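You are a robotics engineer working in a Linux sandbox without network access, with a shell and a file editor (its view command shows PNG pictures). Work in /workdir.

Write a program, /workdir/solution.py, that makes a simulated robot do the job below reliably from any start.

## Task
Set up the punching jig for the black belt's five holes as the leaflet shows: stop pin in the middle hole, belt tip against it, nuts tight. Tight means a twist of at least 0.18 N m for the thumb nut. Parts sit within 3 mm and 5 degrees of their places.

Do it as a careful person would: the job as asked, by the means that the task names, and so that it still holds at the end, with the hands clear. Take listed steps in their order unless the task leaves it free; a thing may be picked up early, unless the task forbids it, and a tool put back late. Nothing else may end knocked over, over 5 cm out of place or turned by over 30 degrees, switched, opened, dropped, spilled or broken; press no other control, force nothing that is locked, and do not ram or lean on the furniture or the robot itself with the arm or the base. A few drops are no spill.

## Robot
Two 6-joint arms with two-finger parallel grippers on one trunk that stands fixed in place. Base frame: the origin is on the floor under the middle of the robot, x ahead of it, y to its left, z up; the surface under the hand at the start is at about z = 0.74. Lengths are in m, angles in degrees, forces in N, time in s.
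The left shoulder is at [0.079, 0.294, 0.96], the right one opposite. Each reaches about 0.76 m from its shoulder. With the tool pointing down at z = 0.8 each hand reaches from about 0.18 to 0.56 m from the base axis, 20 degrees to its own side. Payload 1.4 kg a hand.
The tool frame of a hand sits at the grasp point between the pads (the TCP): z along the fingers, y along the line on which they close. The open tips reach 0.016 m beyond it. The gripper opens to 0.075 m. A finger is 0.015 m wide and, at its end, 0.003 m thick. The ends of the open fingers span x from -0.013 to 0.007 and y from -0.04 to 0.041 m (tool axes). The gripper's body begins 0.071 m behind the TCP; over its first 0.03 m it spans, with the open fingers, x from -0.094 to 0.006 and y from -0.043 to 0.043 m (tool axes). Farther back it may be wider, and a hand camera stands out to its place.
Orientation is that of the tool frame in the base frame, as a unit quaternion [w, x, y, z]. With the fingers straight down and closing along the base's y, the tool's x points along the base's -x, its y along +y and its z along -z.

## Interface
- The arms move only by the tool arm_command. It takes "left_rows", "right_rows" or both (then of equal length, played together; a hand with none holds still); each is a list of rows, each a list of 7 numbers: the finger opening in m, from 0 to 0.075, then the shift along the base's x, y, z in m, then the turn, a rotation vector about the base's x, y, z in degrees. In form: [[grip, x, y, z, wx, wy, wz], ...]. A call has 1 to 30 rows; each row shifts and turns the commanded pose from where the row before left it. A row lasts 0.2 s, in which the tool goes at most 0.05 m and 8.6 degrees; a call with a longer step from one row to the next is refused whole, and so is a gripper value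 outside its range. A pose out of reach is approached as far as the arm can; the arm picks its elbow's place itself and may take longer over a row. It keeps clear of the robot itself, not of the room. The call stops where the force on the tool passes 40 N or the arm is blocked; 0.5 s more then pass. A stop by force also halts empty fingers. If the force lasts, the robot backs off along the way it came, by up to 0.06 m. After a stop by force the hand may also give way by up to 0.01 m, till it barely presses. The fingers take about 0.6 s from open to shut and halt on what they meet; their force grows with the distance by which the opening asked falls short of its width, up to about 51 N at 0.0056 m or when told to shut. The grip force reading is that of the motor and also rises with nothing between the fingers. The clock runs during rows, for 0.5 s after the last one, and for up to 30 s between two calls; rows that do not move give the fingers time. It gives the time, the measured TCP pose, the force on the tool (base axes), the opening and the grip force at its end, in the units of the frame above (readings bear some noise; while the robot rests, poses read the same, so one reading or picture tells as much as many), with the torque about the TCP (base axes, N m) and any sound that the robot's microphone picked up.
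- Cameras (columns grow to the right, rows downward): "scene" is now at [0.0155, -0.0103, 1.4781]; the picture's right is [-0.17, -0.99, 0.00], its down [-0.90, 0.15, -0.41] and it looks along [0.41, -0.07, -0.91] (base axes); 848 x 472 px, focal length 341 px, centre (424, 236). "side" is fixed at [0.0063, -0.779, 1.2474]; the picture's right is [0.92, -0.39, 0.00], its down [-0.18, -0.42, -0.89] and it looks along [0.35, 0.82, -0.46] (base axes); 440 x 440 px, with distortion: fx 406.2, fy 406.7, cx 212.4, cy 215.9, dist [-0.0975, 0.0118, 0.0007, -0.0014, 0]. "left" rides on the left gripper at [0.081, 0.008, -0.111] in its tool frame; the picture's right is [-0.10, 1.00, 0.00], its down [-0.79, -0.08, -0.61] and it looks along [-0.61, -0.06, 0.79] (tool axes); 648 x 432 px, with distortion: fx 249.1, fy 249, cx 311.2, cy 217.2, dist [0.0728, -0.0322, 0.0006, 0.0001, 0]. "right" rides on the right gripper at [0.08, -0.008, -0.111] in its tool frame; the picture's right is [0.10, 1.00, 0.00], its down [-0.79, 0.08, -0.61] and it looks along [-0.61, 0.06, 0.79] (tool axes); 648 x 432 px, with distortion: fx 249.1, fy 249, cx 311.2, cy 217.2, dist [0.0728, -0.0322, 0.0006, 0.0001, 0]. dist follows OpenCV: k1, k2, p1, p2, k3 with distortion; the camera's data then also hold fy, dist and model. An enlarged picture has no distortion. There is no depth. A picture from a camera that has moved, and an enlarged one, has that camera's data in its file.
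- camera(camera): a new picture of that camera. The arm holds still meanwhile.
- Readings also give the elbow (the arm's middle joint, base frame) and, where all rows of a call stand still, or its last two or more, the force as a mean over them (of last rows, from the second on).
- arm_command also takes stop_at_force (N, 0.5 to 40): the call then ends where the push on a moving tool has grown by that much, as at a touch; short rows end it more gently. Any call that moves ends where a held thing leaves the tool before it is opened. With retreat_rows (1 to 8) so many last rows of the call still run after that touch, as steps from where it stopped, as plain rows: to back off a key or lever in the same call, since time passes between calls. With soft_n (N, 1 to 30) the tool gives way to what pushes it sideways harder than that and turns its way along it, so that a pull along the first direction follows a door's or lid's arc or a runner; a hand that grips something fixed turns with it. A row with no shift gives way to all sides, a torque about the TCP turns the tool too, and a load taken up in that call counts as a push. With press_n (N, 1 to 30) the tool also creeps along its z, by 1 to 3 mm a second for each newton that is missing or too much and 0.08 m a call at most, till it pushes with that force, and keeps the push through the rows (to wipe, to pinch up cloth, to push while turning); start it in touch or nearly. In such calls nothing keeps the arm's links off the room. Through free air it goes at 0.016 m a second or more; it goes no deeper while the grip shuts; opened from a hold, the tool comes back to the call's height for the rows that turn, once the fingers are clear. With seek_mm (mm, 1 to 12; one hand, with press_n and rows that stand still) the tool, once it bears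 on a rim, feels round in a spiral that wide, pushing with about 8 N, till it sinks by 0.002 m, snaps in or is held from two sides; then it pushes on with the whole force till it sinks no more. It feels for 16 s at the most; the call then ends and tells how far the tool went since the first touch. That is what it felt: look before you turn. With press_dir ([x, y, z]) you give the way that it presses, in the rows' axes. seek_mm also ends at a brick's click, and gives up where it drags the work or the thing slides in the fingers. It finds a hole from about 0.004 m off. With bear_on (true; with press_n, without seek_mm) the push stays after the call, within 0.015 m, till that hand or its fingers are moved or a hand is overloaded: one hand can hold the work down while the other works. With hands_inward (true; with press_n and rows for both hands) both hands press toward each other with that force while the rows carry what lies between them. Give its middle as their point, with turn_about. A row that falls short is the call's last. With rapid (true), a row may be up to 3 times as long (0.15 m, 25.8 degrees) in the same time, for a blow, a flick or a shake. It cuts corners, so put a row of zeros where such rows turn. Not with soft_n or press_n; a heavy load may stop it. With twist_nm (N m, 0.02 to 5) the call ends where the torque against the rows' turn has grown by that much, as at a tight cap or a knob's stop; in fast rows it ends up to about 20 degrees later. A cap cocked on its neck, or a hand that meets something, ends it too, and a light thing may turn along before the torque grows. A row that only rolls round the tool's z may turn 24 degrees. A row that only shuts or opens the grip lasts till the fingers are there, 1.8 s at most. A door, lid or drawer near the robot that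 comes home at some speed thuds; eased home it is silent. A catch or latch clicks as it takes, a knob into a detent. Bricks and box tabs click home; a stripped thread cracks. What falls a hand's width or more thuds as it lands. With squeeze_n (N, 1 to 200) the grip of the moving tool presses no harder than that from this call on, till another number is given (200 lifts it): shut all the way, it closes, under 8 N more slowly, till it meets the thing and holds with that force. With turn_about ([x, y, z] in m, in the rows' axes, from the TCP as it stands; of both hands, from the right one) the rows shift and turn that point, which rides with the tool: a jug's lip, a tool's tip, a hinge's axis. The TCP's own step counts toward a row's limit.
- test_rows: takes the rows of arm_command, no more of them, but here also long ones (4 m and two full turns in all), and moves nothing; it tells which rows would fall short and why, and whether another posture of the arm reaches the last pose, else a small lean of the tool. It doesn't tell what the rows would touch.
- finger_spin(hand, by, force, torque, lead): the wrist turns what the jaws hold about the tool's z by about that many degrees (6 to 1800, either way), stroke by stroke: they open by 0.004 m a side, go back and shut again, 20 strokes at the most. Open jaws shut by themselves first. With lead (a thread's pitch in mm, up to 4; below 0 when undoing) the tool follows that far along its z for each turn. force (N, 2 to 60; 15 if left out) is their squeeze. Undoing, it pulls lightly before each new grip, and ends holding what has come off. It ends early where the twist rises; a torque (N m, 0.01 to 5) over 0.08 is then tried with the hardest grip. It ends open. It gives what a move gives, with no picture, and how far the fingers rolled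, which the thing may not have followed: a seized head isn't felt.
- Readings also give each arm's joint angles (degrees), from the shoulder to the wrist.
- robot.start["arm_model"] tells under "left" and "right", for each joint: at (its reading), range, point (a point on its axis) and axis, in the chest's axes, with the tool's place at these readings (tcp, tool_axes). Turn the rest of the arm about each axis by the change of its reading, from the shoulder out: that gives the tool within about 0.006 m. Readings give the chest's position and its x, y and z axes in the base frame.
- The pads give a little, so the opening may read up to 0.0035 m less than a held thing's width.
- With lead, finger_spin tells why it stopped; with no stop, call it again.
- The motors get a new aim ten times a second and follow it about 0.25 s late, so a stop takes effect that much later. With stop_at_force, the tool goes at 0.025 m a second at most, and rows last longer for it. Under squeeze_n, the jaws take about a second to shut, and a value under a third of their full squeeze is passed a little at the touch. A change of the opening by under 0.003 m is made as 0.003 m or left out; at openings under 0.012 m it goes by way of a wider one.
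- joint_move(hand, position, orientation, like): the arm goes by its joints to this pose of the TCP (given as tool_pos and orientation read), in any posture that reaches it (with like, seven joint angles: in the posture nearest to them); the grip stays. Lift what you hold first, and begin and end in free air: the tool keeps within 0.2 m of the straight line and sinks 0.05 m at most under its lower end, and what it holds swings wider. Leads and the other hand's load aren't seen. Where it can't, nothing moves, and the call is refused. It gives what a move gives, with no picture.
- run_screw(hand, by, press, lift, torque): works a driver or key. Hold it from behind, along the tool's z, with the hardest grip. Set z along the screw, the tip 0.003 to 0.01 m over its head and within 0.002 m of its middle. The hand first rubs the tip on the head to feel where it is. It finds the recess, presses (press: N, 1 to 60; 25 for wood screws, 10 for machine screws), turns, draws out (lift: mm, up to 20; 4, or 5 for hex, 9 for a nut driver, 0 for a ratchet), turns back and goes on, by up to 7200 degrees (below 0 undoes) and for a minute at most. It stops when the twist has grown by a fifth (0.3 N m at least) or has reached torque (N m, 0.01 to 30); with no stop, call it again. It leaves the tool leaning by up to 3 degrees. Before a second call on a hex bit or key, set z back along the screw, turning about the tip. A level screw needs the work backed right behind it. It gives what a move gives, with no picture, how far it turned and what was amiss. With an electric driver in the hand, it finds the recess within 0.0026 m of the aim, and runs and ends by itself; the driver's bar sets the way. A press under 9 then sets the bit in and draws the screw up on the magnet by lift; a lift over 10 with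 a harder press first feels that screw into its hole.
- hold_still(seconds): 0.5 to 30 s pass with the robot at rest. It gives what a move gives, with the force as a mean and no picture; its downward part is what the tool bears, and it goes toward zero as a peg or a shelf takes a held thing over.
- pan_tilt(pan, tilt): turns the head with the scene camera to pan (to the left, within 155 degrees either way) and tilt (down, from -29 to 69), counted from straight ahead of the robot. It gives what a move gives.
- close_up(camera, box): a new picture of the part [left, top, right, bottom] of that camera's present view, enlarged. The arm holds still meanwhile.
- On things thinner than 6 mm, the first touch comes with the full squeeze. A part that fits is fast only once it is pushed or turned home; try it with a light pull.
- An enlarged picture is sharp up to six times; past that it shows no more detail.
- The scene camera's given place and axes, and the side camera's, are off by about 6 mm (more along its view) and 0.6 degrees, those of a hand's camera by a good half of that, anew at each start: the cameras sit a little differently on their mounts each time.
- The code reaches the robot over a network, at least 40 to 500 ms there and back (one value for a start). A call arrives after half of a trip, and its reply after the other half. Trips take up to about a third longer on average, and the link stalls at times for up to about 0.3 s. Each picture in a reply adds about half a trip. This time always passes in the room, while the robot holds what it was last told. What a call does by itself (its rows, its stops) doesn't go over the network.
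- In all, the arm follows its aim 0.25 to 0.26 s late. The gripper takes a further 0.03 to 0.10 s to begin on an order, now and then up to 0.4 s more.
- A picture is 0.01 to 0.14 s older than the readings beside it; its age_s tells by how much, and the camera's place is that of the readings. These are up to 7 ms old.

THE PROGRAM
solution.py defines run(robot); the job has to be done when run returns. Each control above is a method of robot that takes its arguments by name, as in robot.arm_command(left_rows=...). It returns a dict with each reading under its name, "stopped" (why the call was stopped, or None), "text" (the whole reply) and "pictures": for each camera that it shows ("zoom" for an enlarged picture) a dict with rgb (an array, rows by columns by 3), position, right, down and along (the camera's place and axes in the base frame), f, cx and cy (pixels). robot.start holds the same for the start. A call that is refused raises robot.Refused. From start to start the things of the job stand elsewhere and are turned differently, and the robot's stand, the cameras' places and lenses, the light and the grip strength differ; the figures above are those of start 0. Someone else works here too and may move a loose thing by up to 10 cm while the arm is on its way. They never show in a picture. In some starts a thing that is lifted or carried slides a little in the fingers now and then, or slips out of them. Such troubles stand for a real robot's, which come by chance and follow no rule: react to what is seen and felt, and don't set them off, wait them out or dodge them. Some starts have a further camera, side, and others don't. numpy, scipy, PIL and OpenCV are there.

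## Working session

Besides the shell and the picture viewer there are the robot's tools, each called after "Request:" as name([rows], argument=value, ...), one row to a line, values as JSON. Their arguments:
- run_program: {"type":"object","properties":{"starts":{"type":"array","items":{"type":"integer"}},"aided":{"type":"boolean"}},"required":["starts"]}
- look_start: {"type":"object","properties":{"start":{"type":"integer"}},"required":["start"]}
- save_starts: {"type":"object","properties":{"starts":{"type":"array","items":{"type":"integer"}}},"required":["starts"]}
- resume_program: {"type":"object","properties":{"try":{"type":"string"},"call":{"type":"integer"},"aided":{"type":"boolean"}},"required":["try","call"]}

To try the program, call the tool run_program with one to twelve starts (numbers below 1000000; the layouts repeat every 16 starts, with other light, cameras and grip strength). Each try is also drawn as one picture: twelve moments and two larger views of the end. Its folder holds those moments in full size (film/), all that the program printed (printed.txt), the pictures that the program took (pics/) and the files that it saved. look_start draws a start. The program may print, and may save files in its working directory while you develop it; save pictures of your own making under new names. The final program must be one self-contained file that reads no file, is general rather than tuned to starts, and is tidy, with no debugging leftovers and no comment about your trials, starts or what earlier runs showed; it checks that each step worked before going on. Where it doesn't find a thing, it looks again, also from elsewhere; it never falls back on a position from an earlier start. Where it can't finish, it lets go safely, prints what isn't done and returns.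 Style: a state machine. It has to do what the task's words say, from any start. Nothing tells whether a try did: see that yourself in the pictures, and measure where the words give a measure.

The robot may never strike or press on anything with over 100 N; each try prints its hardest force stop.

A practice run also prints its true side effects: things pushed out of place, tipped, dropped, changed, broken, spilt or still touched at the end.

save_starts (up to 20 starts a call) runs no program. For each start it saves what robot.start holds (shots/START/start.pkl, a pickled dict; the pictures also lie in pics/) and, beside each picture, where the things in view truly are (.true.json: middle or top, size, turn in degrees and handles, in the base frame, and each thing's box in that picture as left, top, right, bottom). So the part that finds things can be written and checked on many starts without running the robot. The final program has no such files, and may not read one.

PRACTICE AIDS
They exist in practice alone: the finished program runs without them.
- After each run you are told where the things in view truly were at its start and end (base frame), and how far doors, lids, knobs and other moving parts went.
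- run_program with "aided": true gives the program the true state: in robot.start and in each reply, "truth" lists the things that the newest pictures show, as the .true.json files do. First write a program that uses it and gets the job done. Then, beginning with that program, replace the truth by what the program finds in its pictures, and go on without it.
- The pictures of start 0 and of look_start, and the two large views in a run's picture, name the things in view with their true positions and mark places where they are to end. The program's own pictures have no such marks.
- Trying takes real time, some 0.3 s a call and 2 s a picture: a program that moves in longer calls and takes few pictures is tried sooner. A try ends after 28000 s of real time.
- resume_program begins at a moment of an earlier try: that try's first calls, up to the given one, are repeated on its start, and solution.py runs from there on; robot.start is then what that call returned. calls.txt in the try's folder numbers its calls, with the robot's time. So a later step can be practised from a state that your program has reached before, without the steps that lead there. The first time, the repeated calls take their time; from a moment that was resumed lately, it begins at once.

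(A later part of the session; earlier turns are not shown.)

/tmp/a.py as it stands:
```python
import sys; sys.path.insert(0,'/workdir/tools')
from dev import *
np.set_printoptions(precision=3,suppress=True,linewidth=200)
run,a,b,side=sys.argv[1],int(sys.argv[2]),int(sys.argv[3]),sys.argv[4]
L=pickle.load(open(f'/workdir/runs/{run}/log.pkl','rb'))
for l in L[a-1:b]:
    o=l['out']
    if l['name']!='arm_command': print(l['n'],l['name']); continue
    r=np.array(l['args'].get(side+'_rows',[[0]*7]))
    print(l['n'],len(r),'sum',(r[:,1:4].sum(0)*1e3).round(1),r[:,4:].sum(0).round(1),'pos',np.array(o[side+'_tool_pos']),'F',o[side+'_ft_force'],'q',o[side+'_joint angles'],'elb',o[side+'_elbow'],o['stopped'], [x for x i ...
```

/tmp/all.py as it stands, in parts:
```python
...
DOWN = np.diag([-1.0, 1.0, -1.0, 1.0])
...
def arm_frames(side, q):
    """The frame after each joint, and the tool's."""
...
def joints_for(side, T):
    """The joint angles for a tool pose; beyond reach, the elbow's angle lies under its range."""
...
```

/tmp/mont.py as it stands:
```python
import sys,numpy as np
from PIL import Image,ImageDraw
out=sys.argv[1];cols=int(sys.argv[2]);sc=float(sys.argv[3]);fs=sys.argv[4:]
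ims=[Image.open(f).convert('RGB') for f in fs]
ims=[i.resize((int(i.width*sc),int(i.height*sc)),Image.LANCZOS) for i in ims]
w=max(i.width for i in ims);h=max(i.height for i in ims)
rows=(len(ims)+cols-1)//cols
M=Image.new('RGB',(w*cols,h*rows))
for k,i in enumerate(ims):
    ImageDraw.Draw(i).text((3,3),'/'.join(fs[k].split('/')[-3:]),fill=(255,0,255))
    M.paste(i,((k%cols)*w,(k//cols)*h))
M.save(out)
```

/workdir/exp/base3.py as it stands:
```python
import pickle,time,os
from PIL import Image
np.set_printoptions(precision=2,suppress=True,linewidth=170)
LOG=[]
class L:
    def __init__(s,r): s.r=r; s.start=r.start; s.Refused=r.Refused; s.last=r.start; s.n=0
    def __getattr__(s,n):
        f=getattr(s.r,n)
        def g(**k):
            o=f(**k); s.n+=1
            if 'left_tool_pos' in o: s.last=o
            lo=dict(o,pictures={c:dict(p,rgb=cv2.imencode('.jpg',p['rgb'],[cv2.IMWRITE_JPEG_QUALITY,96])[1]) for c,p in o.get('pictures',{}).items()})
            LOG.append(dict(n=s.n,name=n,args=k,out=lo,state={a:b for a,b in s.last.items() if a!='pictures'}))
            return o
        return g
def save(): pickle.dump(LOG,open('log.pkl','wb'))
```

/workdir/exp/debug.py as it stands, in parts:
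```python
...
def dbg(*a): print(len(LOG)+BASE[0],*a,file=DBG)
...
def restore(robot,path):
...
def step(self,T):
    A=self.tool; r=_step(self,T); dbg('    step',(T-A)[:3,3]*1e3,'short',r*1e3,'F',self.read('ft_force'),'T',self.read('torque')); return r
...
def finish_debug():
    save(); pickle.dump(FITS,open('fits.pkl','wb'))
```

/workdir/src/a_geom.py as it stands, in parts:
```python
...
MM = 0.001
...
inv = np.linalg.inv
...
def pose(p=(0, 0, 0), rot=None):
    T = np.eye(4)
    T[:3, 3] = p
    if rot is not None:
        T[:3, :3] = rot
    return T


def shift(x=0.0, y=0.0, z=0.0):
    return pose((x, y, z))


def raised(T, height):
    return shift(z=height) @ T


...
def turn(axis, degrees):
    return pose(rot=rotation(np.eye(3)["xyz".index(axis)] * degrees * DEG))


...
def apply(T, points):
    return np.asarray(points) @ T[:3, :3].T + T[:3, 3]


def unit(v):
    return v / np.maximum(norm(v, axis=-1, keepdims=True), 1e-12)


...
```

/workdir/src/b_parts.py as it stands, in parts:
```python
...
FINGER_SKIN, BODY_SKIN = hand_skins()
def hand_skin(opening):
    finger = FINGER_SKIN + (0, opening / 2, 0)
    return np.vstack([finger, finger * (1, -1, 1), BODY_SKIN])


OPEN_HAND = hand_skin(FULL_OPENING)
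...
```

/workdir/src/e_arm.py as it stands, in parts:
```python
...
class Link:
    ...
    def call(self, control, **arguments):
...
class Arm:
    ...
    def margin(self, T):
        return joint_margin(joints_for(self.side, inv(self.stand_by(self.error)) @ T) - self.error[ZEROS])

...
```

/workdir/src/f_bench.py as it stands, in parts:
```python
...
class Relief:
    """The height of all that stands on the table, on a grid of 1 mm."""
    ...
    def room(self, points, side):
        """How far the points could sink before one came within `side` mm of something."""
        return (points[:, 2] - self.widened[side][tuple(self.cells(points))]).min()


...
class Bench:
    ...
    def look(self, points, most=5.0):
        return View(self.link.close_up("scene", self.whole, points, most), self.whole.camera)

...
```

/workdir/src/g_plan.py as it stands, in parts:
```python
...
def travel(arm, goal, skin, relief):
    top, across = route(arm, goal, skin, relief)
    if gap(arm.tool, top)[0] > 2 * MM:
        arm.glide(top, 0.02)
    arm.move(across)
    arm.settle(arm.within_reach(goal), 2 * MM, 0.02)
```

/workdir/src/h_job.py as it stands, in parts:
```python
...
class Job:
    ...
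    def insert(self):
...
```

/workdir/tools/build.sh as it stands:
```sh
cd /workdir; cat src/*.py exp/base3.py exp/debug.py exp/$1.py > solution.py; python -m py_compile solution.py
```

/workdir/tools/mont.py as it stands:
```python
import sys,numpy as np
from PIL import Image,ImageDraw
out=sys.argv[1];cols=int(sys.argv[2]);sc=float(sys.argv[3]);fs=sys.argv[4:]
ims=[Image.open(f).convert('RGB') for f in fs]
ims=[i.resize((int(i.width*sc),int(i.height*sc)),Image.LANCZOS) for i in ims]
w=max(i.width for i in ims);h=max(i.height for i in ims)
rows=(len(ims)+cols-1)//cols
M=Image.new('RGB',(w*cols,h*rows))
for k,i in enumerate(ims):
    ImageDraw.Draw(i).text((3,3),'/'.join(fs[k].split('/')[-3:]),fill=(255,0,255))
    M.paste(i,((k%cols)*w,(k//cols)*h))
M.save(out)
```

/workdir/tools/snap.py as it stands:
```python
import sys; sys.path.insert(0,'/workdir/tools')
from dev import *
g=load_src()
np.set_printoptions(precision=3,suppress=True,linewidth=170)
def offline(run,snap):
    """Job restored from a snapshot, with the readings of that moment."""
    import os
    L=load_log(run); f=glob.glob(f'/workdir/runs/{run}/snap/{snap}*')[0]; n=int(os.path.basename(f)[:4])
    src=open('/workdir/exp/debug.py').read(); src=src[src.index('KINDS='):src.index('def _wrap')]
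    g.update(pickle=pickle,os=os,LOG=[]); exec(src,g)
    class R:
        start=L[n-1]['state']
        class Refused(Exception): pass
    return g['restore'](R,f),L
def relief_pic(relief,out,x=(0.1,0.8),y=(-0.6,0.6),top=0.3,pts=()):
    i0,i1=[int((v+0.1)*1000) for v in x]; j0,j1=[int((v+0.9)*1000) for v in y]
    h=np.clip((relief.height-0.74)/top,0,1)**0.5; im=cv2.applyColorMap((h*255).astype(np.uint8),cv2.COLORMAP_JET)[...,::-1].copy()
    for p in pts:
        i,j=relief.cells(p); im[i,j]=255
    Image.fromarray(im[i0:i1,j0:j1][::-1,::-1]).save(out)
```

```bash
cd /workdir && python /tmp/a.py 028_start132 556 572 right; grep -n -A28 "^555 == plan" runs/028_start132/debug.txt | cut -c1-220; ls runs/028_start132/pics | tail -5;  ls runs/028_start132/pics | wc -l
```

```text
556 test_rows
557 test_rows
558 12 sum [-21.8  89.3   2.5] [-42.1  20.9 -47. ] pos [ 0.239 -0.151  0.898] F [-1.4, -0.6, 0.5] q [25.4, 32.8, 0.0, 97.9, 82.7, 74.7, 18.9] elb [0.2068, -0.2299, 1.182] None []
559 6 sum [-47.7  -1.2 -82.4] [-0.5  0.3 -0. ] pos [ 0.191 -0.152  0.817] F [-0.1, -1.4, 2.1] q [29.5, 36.3, 0.0, 115.3, 61.6, 73.1, 22.4] elb [0.214, -0.213, 1.173] None []
560 close_up
561 2 sum [0. 0. 0.] [0. 0. 0.] pos [ 0.191 -0.152  0.817] F [0.0, 0.2, -0.4] q [29.4, 36.3, 0.0, 115.4, 61.5, 73.0, 22.6] elb [0.214, -0.2141, 1.1731] None []
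562 3 sum [ -8.2   4.1 -37.1] [ 0.2 -0.2  0.1] pos [ 0.182 -0.148  0.78 ] F [0.8, 0.0, 0.3] q [30.8, 41.9, 0.0, 117.4, 53.5, 72.0, 23.8] elb [0.229, -0.1991, 1.1562] None []
563 2 sum [ 0.4 -0.4 -0. ] [-0.  -0.2  0. ] pos [ 0.181 -0.148  0.779] F [1.6, 0.3, 0.0] q [30.9, 41.7, 0.0, 117.7, 53.0, 72.1, 23.9] elb [0.2278, -0.2, 1.1569] None []
564 2 sum [ 0.7 -0.2  0.5] [-0.   0.1  0. ] pos [ 0.183 -0.148  0.779] F [-0.3, 0.2, 0.4] q [30.7, 41.8, 0.0, 117.5, 53.0, 72.1, 23.9] elb [0.2278, -0.2, 1.1569] None []
565 2 sum [-0.7 -0.4  0.7] [-0.1  0.3  0.1] pos [ 0.183 -0.148  0.78 ] F [-1.7, -0.1, 0.7] q [30.7, 41.9, 0.0, 117.3, 53.5, 72.1, 23.4] elb [0.229, -0.1999, 1.1559] None []
566 close_up
567 2 sum [-0.1  0.2 -5. ] [-0.1  0.  -0.1] pos [ 0.183 -0.148  0.778] F [-2.7, -1.9, 4.8] q [30.8, 42.5, 0.0, 116.9, 53.4, 72.1, 23.5] elb [0.2298, -0.1981, 1.1549] None []
568 2 sum [0.  0.  2.1] [ 0. -0. -0.] pos [ 0.183 -0.148  0.778] F [-0.3, -0.1, 2.7] q [30.7, 42.4, 0.0, 116.9, 53.5, 72.2, 23.4] elb [0.2299, -0.1991, 1.155] None []
569 2 sum [0. 0. 0.] [0. 0. 0.] pos [ 0.183 -0.148  0.778] F [-1.7, -0.6, 3.3] q [30.7, 42.4, 0.0, 116.9, 53.5, 72.1, 23.4] elb [0.2299, -0.1991, 1.155] None []
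570 6 sum [ 8.6  0.2 40.1] [ 0.1 -0.1 -0. ] pos [ 0.192 -0.148  0.816] F [-1.3, -0.1, 1.1] q [29.7, 36.8, 0.0, 114.7, 61.4, 72.5, 22.7] elb [0.2149, -0.212, 1.1709] None []
571 2 sum [0. 0. 0.] [0. 0. 0.] pos [ 0.192 -0.149  0.816] F [-0.5, -0.5, 0.8] q [29.8, 36.7, 0.0, 114.7, 61.4, 72.7, 22.9] elb [0.2139, -0.212, 1.1719] None []
572 10 sum [ 97.7  25.3 127.7] [  7.7 -15.7   0. ] pos [ 0.289 -0.121  0.944] F [-0.4, 0.0, -0.4] q [26.3, 26.9, 0.0, 86.3, 82.9, 74.6, 19.8] elb [0.1849, -0.2381, 1.1949] None []
528:555 == plan thumb nut t=850
529-557    plan right tilt -35 pinch [0. 0. 3.] open 0.04 final True [ 31.  44. 118.  49.  17. -26.] [ 57.  34. 115.  28. -35.  93.]
530-557 == approach thumb nut t=850
531-559   settle 1 calls, left [ 1.12  0.25 -1.58  0.24 -0.28 -0.39]
532-560   fit 210 H nut q0.75 243 [ 1.74  4.15 -0.6  -0.01  0.01  0.  ]
533-565   settle 4 calls, left [-0.49  0.07  0.16 -0.11  0.   -0.17]
534-566   fit 211 H nut q0.51 251 [ 0.43  0.41  0.85  0.05 -0.03 -0.  ]
535-566   settle 0 calls, left [-0.06  0.48  1.   -0.11  0.   -0.17]
536-566 == grasp thumb nut t=866
537-567     step [-0.02  0.19 -5.  ] short [-0.13 -0.52 -3.08] F [-2.7 -1.9  4.8] T [-0.03  0.04 -0.01]
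538-568     step [0.   0.   2.08] short [-0.4   0.51  1.68] F [-0.3 -0.1  2.7] T [0.   0.03 0.02]
539-568   lower -> 14.6 off [ 0.57 -0.27 15.01]
540-568    TROUBLE the fingers can't get down to the thumb nut
541-568 == recover thumb nut t=869
542-571 == survey thumb nut t=873
543-574   settle 1 calls, left [-0.3  -0.02  0.24 -0.03 -0.09  0.06]
544-578   fit 213 S nut q0.00 0 [0. 0. 0. 0. 0. 0.]
545-579   fit 214 S nut q0.18 192 [-6.93  2.21 -0.84 -0.01 -0.04 -0.  ]
546-579   guesses thumb nut ['0.70@0.180,-0.143', '0.70@0.365,-0.076'] -> None
547-579   guesses thumb nut [] -> None
548-580   fit 215 S nut q0.35 183 [-2.96  1.   -0.47 -0.02  0.03 -0.  ]
549-581   fit 216 S nut q0.33 183 [-1.14  1.26 -0.38 -0.03  0.02 -0.  ]
550-582   fit 217 S nut q0.37 181 [-2.4  -0.9  -0.54  0.01 -0.03  0.  ]
551-582   fit 218 S nut q0.37 185 [-2.52  0.03 -0.38  0.01  0.03  0.  ]
552-583   fit 219 S nut q0.37 188 [-0.91 -0.36 -0.13  0.07 -0.01 -0.  ]
553-584   fit 220 S nut q0.37 175 [ 3.99  4.79  2.06  0.   -0.01  0.  ]
554-585   fit 221 S nut q0.40 184 [-0.96 -1.71 -0.53  0.01  0.01 -0.  ]
555-586   fit 222 S nut q0.32 180 [-3.96 -3.9  -0.93  0.04 -0.   -0.  ]
556-586   fit 223 S nut q0.34 180 [-5.56  4.68 -1.16  0.01  0.    0.  ]
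997_zoom.png
998_zoom.json
998_zoom.png
999_zoom.json
999_zoom.png
966
```

```bash
cd /workdir && grep -n -B3 -A28 "plan right tilt -30" runs/018_start4/debug.txt | cut -c1-220 | head -70
```

```text
474-474   fit 195 H nut q0.26 282 [-1.97 -1.66 -1.59 -0.01  0.02 -1.83]
475-474   fit 196 H nut q0.36 201 [-1.15 -1.23 -0.91 -0.02  0.02  0.8 ]
476-474 == plan thumb nut t=928
477:476    plan right tilt -30 pinch [0. 0. 3.] open 0.04 final True [ 30.  40. 122.  44.  15. -27.] [ 53.  46.  91.  56. -27.  64.]
478-476 == approach thumb nut t=928
479-479   settle 1 calls, left [ 0.55 -1.13 -0.27  0.09  0.18  0.24]
480-480   fit 197 H nut q0.63 237 [-1.52  0.35 -0.82 -0.02 -0.    0.  ]
481-483   settle 3 calls, left [ 0.25 -0.43 -0.58 -0.13  0.21 -0.07]
482-484   fit 198 H nut q0.49 262 [ 0.39  0.56  1.42  0.04  0.   -0.  ]
483-485   settle 1 calls, left [-0.35  0.25  0.54 -0.12  0.21 -0.07]
484-485 == grasp thumb nut t=950
485-486     step [-0.14  0.1  -5.  ] short [ 0.22  0.8  -1.9 ] F [0.3 0.4 0.4] T [-0.03  0.01 -0.05]
486-487     step [ 0.    0.38 -5.  ] short [-0.74  0.05  1.64] F [-1.2 -0.8  0.3] T [ 0.    0.01 -0.01]
487-488     step [-0.29  0.25 -5.  ] short [ 0.16  0.73 -0.61] F [-0.2 -0.2  0.8] T [ 0.   -0.02  0.05]
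488-489     step [-0.11  0.44 -1.66] short [-0.02  0.43 -0.27] F [-0.3 -0.3  0.3] T [ 0.02 -0.02  0.01]
489-490     step [-0.08  0.44 -1.5 ] short [-0.39  0.43 -0.3 ] F [-1.1  1.   1.3] T [0.04 0.04 0.02]
490-490   lower -> 0.1 off [ 0.5  -1.09  0.07]
491-493   fit 199 H nut q0.47 204 [-0.01  0.01  0.35  0.01 -0.22 -0.  ]
492-493    grip 0.0242 57.6 None Tz 0.0
493-493 == carry thumb nut t=960
494-495   settle 0 calls, left [ 1.61 -0.26 -2.13  0.19  0.07  0.27]
495-495 == align thumb nut t=968
496-497   fit 200 H jig q0.78 956 [-0.93  1.74  1.57  0.05 -0.03  0.22]
497-497   fit 201 H nut q0.72 335 [-0.08  0.21 -1.13  0.75  0.43 -0.  ]
498-501   settle 4 calls, left [-0.76 -0.44 -0.34 -0.08  0.12 -0.02]
499-503   fit 202 H jig q0.79 953 [ 0.88 -1.05  0.3  -0.03 -0.02 -0.1 ]
500-503   fit 203 H nut q0.72 332 [-0.01 -0.02  0.07  0.03  0.02  0.  ]
501-504   settle 1 calls, left [ 0.53 -0.29  0.27 -0.1  -0.07 -0.08]
502-506   fit 204 H jig q0.78 948 [ 0.14  0.02  0.19 -0.    0.01 -0.03]
503-506   fit 205 H nut q0.72 332 [-0.    0.03 -0.08  0.03  0.02 -0.  ]
504-506 == insert thumb nut t=979
505-507     step [ 0.25 -0.12 -2.51] short [ 0.15 -0.11 -1.44] F [0.  0.6 0.5] T [-0.01  0.   -0.03]
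```

```bash
cd /workdir && cat > /tmp/q1.py <<'E'
import sys; sys.path.insert(0,'/workdir/tools')
from snap import *
globals().update(g)
j,L=offline('028_start132','0568_recover'); arm=j.arms[1]
T=arm.tool; print(T); print('read',arm.reading); print(arm.error.reshape(5,6))
print('thing',j.thing.pose[:3,3],'jig',j.bench.jig[:3,3])
f=apply(T,hand_skin(0.04)); n=len(FINGER_SKIN)
for name,p in (('f1',f[:n]),('f2',f[n:2*n]),('body',f[2*n:])):
    m=p[:,2]<0.885
    if m.any():
        k=np.argmin(np.where(m&(p[:,2]>0.81),p[:,0],9)); print(name,'min x in slab band',p[k],apply(inv(T),p[k])*1e3, 'lowest',p[np.argmin(p[:,2])])
    m=p[:,0]<0.17
    if m.any(): k=np.argmin(np.where(m,p[:,2],9)); print(name,'lowest over slab',p[k],apply(inv(T),p[k])*1e3)
for F in arm_frames('right',joints_for('right',arm.reading)): print(F[:3,3])
for t in j.bench.things: print(t.kind.name,None if t.pose is None else t.pose[:3,3])
for k,v in j.bench.furniture.items(): print(k.name,v[:3,3])
E
python /tmp/q1.py; python tools/mont.py /tmp/m.png 2 1 runs/028_start132/film/07_882s.png runs/028_start132/film/08_1092s.png; ls runs/028_start132/fits | grep -E "^21[01]"
```

```text
[[-0.817 -0.005 -0.577  0.186]
 [-0.005  1.    -0.001 -0.144]
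 [ 0.577  0.003 -0.817  0.775]
 [ 0.     0.     0.     1.   ]]
read [[-0.798 -0.028 -0.602  0.183]
 [-0.036  0.999  0.001 -0.148]
 [ 0.601  0.022 -0.799  0.778]
 [ 0.     0.     0.     1.   ]]
[[ 0.227 -0.502  0.057 -1.175 -0.48  -2.445]
 [ 0.     0.851  2.213  5.861  9.732  0.   ]
 [-0.322  0.364  6.494  0.026  0.068  0.17 ]
 [-0.71   1.63   0.824 -0.048 -0.048  0.047]
 [ 0.    -0.     0.     0.    -0.    -0.   ]]
thing [ 0.18  -0.143  0.747] jig [ 0.396 -0.016  0.74 ]
f1 min x in slab band [ 0.204 -0.104  0.81 ] [  6.1   40.13 -39.  ] lowest [ 0.183 -0.124  0.758]
f2 min x in slab band [ 0.204 -0.164  0.81 ] [  6.1  -20.13 -39.  ] lowest [ 0.183 -0.167  0.758]
body min x in slab band [ 0.212 -0.097  0.828] [  9.  47. -58.] lowest [ 0.302 -0.19   0.764]
body lowest over slab [ 0.169 -0.151  0.907] [ 90.  -7. -98.]
[ 0.06 -0.3   0.96]
[ 0.077 -0.29   0.96 ]
[ 0.231 -0.199  1.155]
[ 0.353 -0.126  0.947]
[ 0.319 -0.147  0.885]
[ 0.319 -0.147  0.885]
[ 0.183 -0.148  0.778]
pad [ 0.396 -0.016  0.755]
stop pin [0.396 0.098 0.765]
belt [ 0.396 -0.034  0.79 ]
guide [ 0.396 -0.016  0.778]
thumb nut [0.427 0.045 0.799]
thumb nut [ 0.18  -0.143  0.747]
punch [ 0.472 -0.228  0.782]
punch [ 0.472 -0.264  0.782]
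punch [ 0.472 -0.3    0.782]
punch [ 0.472 -0.336  0.782]
punch [ 0.472 -0.372  0.782]
striking bar [0.509 0.092 0.749]
rack [ 0.472 -0.3    0.74 ]
holder [ 0.382 -0.251  0.74 ]
210_nut.jpg
211_nut.jpg
```

View /workdir/runs/028_start132/film.png

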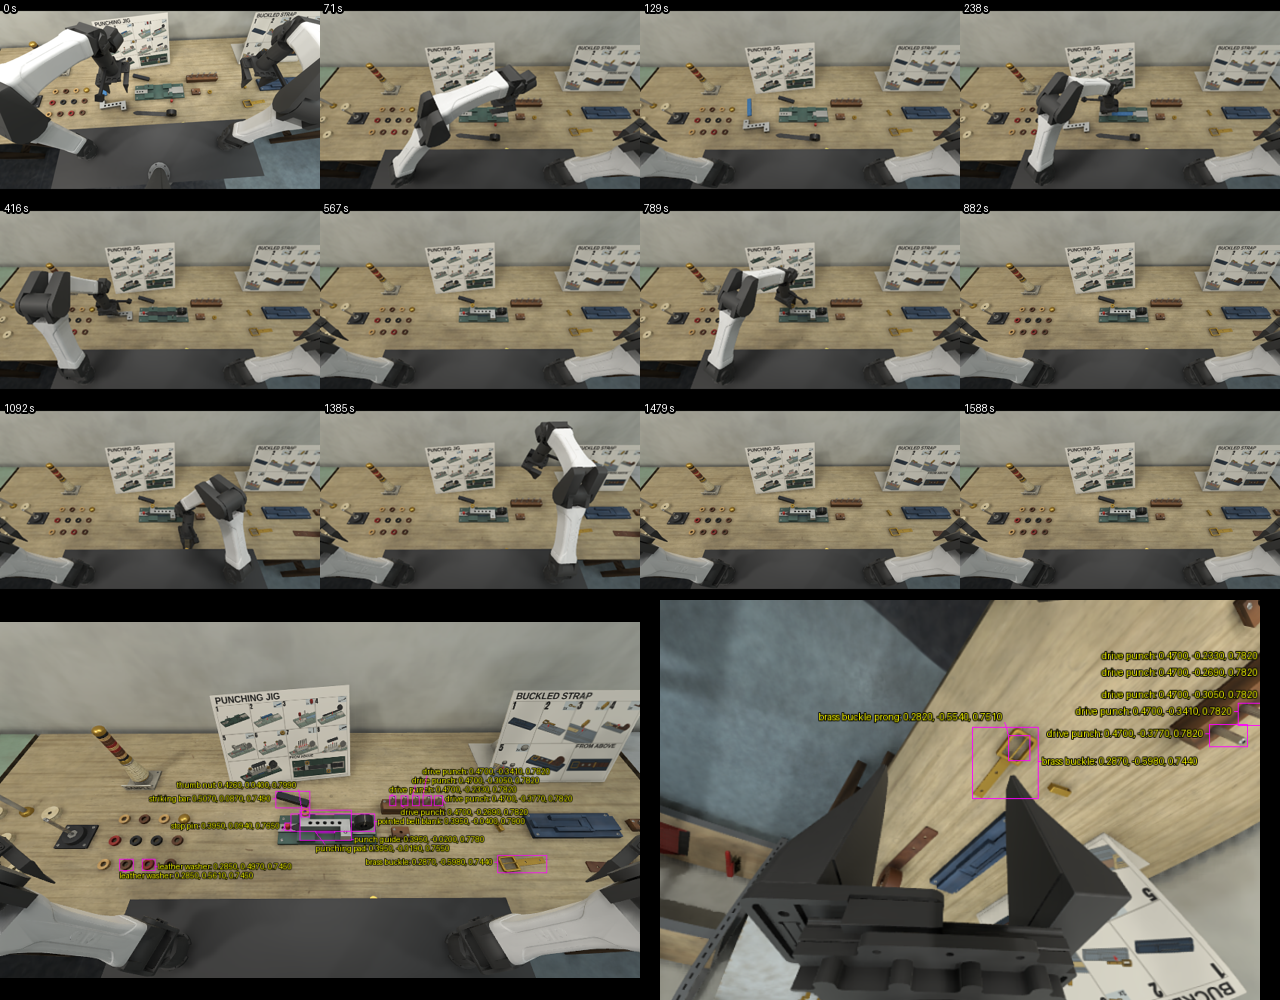

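```bash
cd /workdir && for r in 028_start132 028_start148; do grep -B6 "fingers can't get down" runs/$r/debug.txt | grep -E "step|lower|plan" | cut -c1-200; grep "plan right" runs/$r/debug.txt | tail -8| cut -c1-200; done; python tools/mont.py /tmp/m.png 2 1 runs/028_start132/fits/210_nut.jpg runs/028_start132/fits/211_nut.jpg runs/018_start4/fits/197_nut.jpg runs/018_start4/fits/198_nut.jpg
```

```text
567     step [-0.02  0.19 -5.  ] short [-0.13 -0.52 -3.08] F [-2.7 -1.9  4.8] T [-0.03  0.04 -0.01]
568     step [0.   0.   2.08] short [-0.4   0.51  1.68] F [-0.3 -0.1  2.7] T [0.   0.03 0.02]
568   lower -> 14.6 off [ 0.57 -0.27 15.01]
607     step [ 0.04 -0.16 -5.  ] short [ 0.33 -0.38 -3.69] F [-1.7 -1.8  4.8] T [-0.06  0.06  0.  ]
608     step [0.   0.   2.69] short [-0.2   0.1   2.08] F [ 0.  -0.8  2.7] T [-0.05  0.05 -0.01]
608   lower -> 15.6 off [-0.19  0.52 16.24]
668     step [ 0.22 -0.08 -5.  ] short [ 0.26  0.3  -0.49] F [-1.4 -0.9  1.3] T [-0.04  0.   -0.02]
669     step [ 0.24  0.07 -5.  ] short [ 1.05 -0.44 -4.48] F [-3.6 -2.7  7.4] T [-0.1   0.07  0.  ]
670     step [0.   0.   3.97] short [-0.09  0.1   3.18] F [ 0.7 -0.6  2.6] T [-0.05  0.03  0.01]
670   lower -> 12.5 off [-1.31  0.22 13.31]
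712     step [-0.04 -0.13 -5.  ] short [ 0.05  0.16 -2.35] F [-1.1 -0.4  2.9] T [-0.01  0.04  0.  ]
713     step [0.   0.   1.35] short [ 0.21 -0.1   0.85] F [-1.4 -1.1  1.4] T [-0.01 -0.02 -0.01]
713   lower -> 14.9 off [-0.2   0.13 15.35]
775     step [ 0.08 -0.1  -5.  ] short [ 0.07 -0.42 -2.58] F [-2.4 -1.6  4.3] T [-0.03  0.04  0.  ]
776     step [0.   0.   1.58] short [ 0.52 -0.31  1.18] F [ 0.7 -0.7  1. ] T [-0.02  0.06  0.02]
776   lower -> 15.2 off [-0.71  0.88 15.58]
816     step [ 0.12 -0.01 -5.  ] short [-0.01 -0.02 -2.61] F [-1.5 -1.1  0.9] T [ 0.01 -0.01 -0.02]
817     step [ 0.07 -0.02 -5.  ] short [ 0.05  0.18 -3.88] F [-3.9 -1.4  7.3] T [-0.05  0.11  0.  ]
818     step [0.   0.   5.49] short [0.01 0.01 4.07] F [0.6 0.3 0.9] T [-0.01  0.04  0.01]
818   lower -> 13.3 off [-0.16 -0.17 14.73]
1021     step [-0.09 -0.23 -5.  ] short [ 0.67 -0.05 -1.56] F [-0.8 -0.9  1.3] T [0.01 0.01 0.01]
1022     step [ 0.22 -0.16 -5.  ] short [ 0.3   0.14 -3.67] F [-3.4 -1.5  7.7] T [-0.04  0.08  0.  ]
1023     step [0.   0.   4.24] short [0.11 0.11 3.23] F [-0.3  0.   3.6] T [-0.02  0.03 -0.03]
1023   lower -> 13.0 off [-0.73 -0.01 14.05]
1062     step [ 0.11  0.23 -5.  ] short [-0.42 -0.49 -1.71] F [-0.5 -0.9  2.1] T [ 0.01 -0.01 -0.01]
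1063     step [-0.11 -0.05 -5.  ] short [-0.13  0.04 -3.7 ] F [-1.5 -0.6  7.9] T [-0.05  0.08  0.03]
1064     step [0.   0.   4.41] short [-0.27 -0.19  2.64] F [-1.8 -0.1  3.1] T [0.   0.06 0.01]
1064   lower -> 12.5 off [ 0.55  0.23 14.28]
804    plan right tilt -35 pinch [0. 0. 3.] open 0.04 final True [ 20.  38. 133.  34.  26. -44.] [ 57.  34. 115.  28. -35.  93.]
806    plan right tilt -35 pinch [0. 0. 3.] open 0.04 final True [ 31.  44. 118.  49.  17. -26.] [ 57.  34. 115.  28. -35.  93.]
1007    plan right tilt -35 pinch [0. 0. 3.] open 0.04 final True [ 31.  44. 118.  49.  17. -26.] [ 57.  34. 115.  28. -35.  93.]
1047    plan right tilt -35 pinch [0. 0. 3.] open 0.04 final True [ 37.  47. 113.  53.  12. -18.] [ 57.  34. 115.  28. -35.  93.]
1048    plan right tilt -35 pinch [0. 0. 3.] open 0.04 final True [ 25.  41. 125.  42.  22. -35.] [ 57.  34. 115.  28. -35.  93.]
1049    plan right tilt -35 pinch [0. 0. 3.] open 0.04 final True [ 43.  48. 109.  57.   7. -11.] [ 57.  34. 115.  28. -35.  93.]
1050    plan right tilt -35 pinch [0. 0. 3.] open 0.04 final True [ 20.  38. 133.  34.  26. -44.] [ 57.  34. 115.  28. -35.  93.]
1052    plan right tilt -35 pinch [0. 0. 3.] open 0.04 final True [ 31.  44. 118.  49.  17. -26.] [ 57.  34. 115.  28. -35.  93.]
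491     step [-0.04 -0.06 -5.  ] short [ 0.31  0.12 -2.42] F [-1.6 -0.7  3.4] T [-0.02  0.01  0.01]
492     step [0.   0.   1.42] short [-0.1   0.    1.13] F [-1.9 -0.5  2.3] T [ 0.    0.01 -0.02]
492   lower -> 14.3 off [-0.15 -0.03 14.61]
530     step [ 0.14  0.02 -5.  ] short [-0.79 -0.3  -2.63] F [-2.  -1.7  4.4] T [-0.03  0.04  0.  ]
531     step [0.   0.   1.63] short [ 0.31 -0.2   1.14] F [-0.4  0.4  2.4] T [-0.02 -0.01  0.01]
531   lower -> 15.2 off [ 0.26  0.47 15.67]
592     step [-0.15 -0.19 -5.  ] short [ 0.1   0.19 -1.9 ] F [-1.7 -1.2  2.4] T [-0.02  0.02  0.01]
593     step [-0.05 -0.04 -5.  ] short [ 0.14  0.16 -4.48] F [-2.1 -0.7  9.2] T [-0.1   0.11 -0.04]
594     step [0.   0.   5.38] short [-0.29  0.11  4.48] F [-0.5 -0.1  3.5] T [-0.01  0.   -0.02]
594   lower -> 14.0 off [ 0.22 -0.22 14.88]
630     step [ 0.07  0.17 -5.  ] short [-0.06 -0.04 -2.8 ] F [-1.  -0.4  3. ] T [-0.02  0.04  0.  ]
631     step [ 0.01  0.08 -5.  ] short [ 0.31 -0.03 -4.29] F [-4.1 -1.8  9.3] T [-0.04  0.12  0.02]
632     step [0.   0.   6.09] short [0.01 0.01 4.98] F [-0.1  0.   2.8] T [ 0.01  0.04 -0.01]
632   lower -> 14.1 off [-0.34 -0.11 15.25]
685     step [-0.08  0.21 -5.  ] short [ 0.8  -0.1  -2.97] F [-2.6 -1.7  5. ] T [-0.05  0.04  0.02]
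686     step [0.   0.   1.97] short [ 0.11 -0.1   1.57] F [ 0.1 -0.5  2.9] T [-0.03  0.05 -0.02]
686   lower -> 15.1 off [-0.78 -0.11 15.52]
724     step [ 0.19  0.19 -5.  ] short [-0.03 -0.02 -2.9 ] F [-3.3 -2.7  3.5] T [-0.02  0.    0.03]
725     step [0.  0.  1.9] short [ 0.31 -0.    1.41] F [-0.9 -0.8  2.2] T [-0.05  0.02  0.  ]
725   lower -> 15.2 off [-0.56 -0.26 15.74]
893     step [ 0.19  0.   -5.  ] short [-0.17  0.38 -1.32] F [-1.1 -0.4  2. ] T [-0.02  0.    0.02]
894     step [ 0.04  0.15 -5.  ] short [ 1.49  0.26 -7.25] F [-5.1 -3.  10.4] T [-0.07  0.17 -0.01]
895     step [0.   0.   7.57] short [-0.08  0.01  5.96] F [ 0.6 -0.1  1.2] T [-0.05  0.08 -0.02]
895   lower -> 15.4 off [-1.48 -0.5  16.99]
934     step [-0.04 -0.16 -5.  ] short [ 0.22  0.42 -2.69] F [-2.7 -1.2  3.5] T [-0.06  0.    0.05]
935     step [ 0.06  0.07 -5.  ] short [ 0.25  0.16 -4.2 ] F [-4.3 -2.   9.8] T [-0.06  0.11  0.01]
936     step [0.   0.   5.88] short [ 0.24 -0.19  3.72] F [-0.8 -0.2  3.9] T [-0.07  0.06 -0.01]
936   lower -> 13.5 off [-0.58 -0.09 15.69]
710    plan right tilt -35 pinch [0. 0. 3.] open 0.04 final True [ 17.  38. 133.  35.  25. -41.] [ 56.  33. 118.  26. -35.  95.]
712    plan right tilt -35 pinch [0. 0. 3.] open 0.04 final True [ 29.  44. 119.  48.  16. -24.] [ 56.  33. 118.  26. -35.  95.]
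884    plan right tilt -35 pinch [0. 0. 3.] open 0.04 final True [ 29.  44. 119.  48.  16. -24.] [ 56.  33. 118.  26. -35.  95.]
918    plan right tilt -35 pinch [0. 0. 3.] open 0.04 final True [ 35.  46. 115.  53.  12. -17.] [ 56.  33. 118.  26. -35.  95.]
919    plan right tilt -35 pinch [0. 0. 3.] open 0.04 final True [ 23.  41. 126.  42.  21. -33.] [ 56.  33. 118.  26. -35.  95.]
920    plan right tilt -35 pinch [0. 0. 3.] open 0.04 final True [ 42.  47. 112.  55.   7. -10.] [ 56.  33. 118.  26. -35.  95.]
921    plan right tilt -35 pinch [0. 0. 3.] open 0.04 final True [ 17.  37. 133.  35.  25. -42.] [ 56.  33. 118.  26. -35.  95.]
923    plan right tilt -35 pinch [0. 0. 3.] open 0.04 final True [ 29.  44. 120.  48.  16. -25.] [ 56.  33. 118.  26. -35.  95.]
```

View /tmp/m.png

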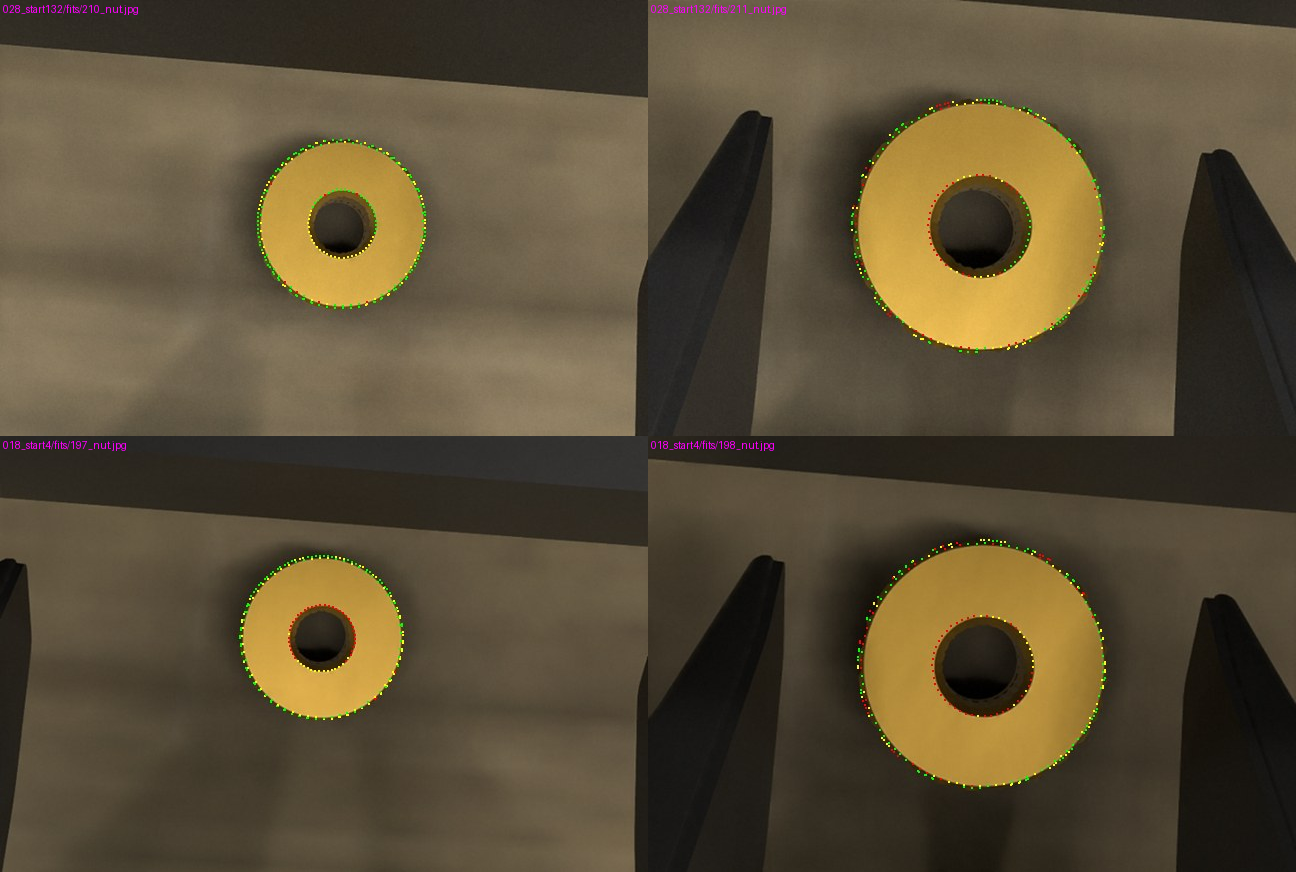

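```bash
cd /workdir && cat > exp/res.py <<'E'
def run(robot):
    try:
        j=restore(L(robot),'/workdir/runs/028_start132/snap/0568_recover.pkl')
        left,right=j.arms
        relief=j.bench.relief()
        right.step(raised(right.tool,-3*MM))
        # camera at eye, looking along -y and a little down
        best=None
        for yaw in range(0,360,15):
          for tilt in range(-70,71,10):
            for x,y,z in ((0.27,0.06,0.86),(0.27,0.1,0.88),(0.3,0.1,0.9)):
                T=shift(x,y,z)@turn('z',yaw)@DOWN@turn('y',tilt)
                C=T@left.nominal_seat
                d=unit(np.array([0.2,-0.145,0.84])-C[:3,3])
                if left.margin(T)>6 and relief.room(apply(T,OPEN_HAND),Relief.ROOMY)>0.015:
                    s=d@C[:3,2]-abs(C[2,3]-0.9)*2
                    if best is None or s>best[0]: best=(s,T,C)
        dbg(best)
        travel(left,best[1],OPEN_HAND,relief)
        j.link.call('camera',camera='left')
        left.look([(0.1,-0.145,0.74),(0.38,-0.145,0.97),(0.1,-0.145,0.97),(0.38,-0.145,0.74)])
        j.link.call('pan_tilt',pan=-35,tilt=69)
        j.link.call('close_up',camera='scene',box=[300,200,600,420])
        try: j.link.call('camera',camera='side')
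        except Trouble as e: print(e)
    finally: finish_debug()
E
sh tools/build.sh res
```

```text
(no output)
```

Request:
resume_program(try="028_start132", call=568)

```text
start 132: the program ran to its end; ended at 882 s after 8 calls; force stops 0; side effects: pj belt is still touched; picture: runs/029_start132/film.png
truly, at the start (base frame, m): punching pad middle [0.453, 0.325, 0.745], turned -168.0 degrees; stop pin middle [0.323, -0.096, 0.754], turned -23.0 degrees; pointed belt blank middle [0.254, 0.01, 0.77], turned -96.0 degrees; punch guide middle [0.317, 0.251, 0.754], turned -83.0 degrees; drive punch middle [0.47, -0.233, 0.782], turned -90.0 degrees; drive punch middle [0.47, -0.269, 0.782], turned -90.0 degrees; drive punch middle [0.47, -0.305, 0.782], turned -90.0 degrees; drive punch middle [0.47, -0.341, 0.782], turned -90.0 degrees; drive punch middle [0.47, -0.377, 0.782], turned -90.0 degrees; striking bar middle [0.507, 0.087, 0.749], turned 71.0 degrees; thumb nut middle [0.179, -0.148, 0.747], turned 133.0 degrees; thumb nut middle [0.373, -0.341, 0.747], turned -81.0 degrees; brass buckle prong middle [0.282, -0.554, 0.751], turned to -0.0 degrees (shut 0.0, open 75.0); brass buckle middle [0.287, -0.598, 0.744], turned -84.0 degrees; belt keeper middle [0.405, -0.57, 0.747], turned -75.0 degrees; leather washer middle [0.285, 0.433, 0.745], turned -90.0 degrees
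truly, at the end (base frame, m): punching pad middle [0.395, -0.019, 0.755], turned 90.0 degrees; stop pin middle [0.395, 0.095, 0.765], turned 35.0 degrees; pointed belt blank middle [0.395, -0.04, 0.79], turned -90.0 degrees; punch guide middle [0.395, -0.02, 0.778], turned 90.0 degrees; drive punch middle [0.47, -0.233, 0.782], turned -90.0 degrees; drive punch middle [0.47, -0.269, 0.782], turned -90.0 degrees; drive punch middle [0.47, -0.305, 0.782], turned -90.0 degrees; drive punch middle [0.47, -0.341, 0.782], turned -90.0 degrees; drive punch middle [0.47, -0.377, 0.782], turned -90.0 degrees; striking bar middle [0.507, 0.087, 0.749], turned 71.0 degrees; thumb nut middle [0.179, -0.148, 0.747], turned 133.0 degrees; thumb nut middle [0.426, 0.04, 0.799], turned -49.0 degrees; leather washer middle [0.285, 0.433, 0.745], turned -90.0 degrees; leather washer middle [0.36, 0.433, 0.745], turned -90.0 degrees; punching leaflet middle [0.679, 0.105, 0.873], turned -83.0 degrees; brass pommel middle [0.435, 0.433, 0.749], turned -90.0 degrees
truly, parts that move: brass buckle prong turns from 0 (shut) to 75 (open) degrees: -0 at the start, -0 to -0 on the way, -0 at the end
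```

```bash
cd /workdir && cat runs/029_start132/debug.txt | head -20; ls -t runs/029_start132/pics | head; python tools/mont.py /tmp/m.png 2 1 $(ls runs/029_start132/pics/*.png | tail -4)
```

```text
569     step [ 0.  0. -3.] short [ 0.09 -0.21 -2.1 ] F [-2.9 -2.   5.5] T [-0.01  0.07 -0.01]
569 (np.float64(0.9844404246316322), array([[ 0.2 ,  0.97, -0.17,  0.27],
       [ 0.74, -0.26, -0.62,  0.06],
       [-0.64,  0.  , -0.77,  0.86],
       [ 0.  ,  0.  ,  0.  ,  1.  ]]), array([[ 0.94, -0.13, -0.31,  0.31],
       [-0.33, -0.18, -0.93,  0.19],
       [ 0.06,  0.97, -0.21,  0.89],
       [ 0.  ,  0.  ,  0.  ,  1.  ]]))
571   settle 1 calls, left [-0.48  1.32 -1.59  0.01 -0.05  0.16]
625_left.json
625_left.png
626_zoom.json
626_zoom.png
628_zoom.json
628_zoom.png
629_side.json
629_side.png
```

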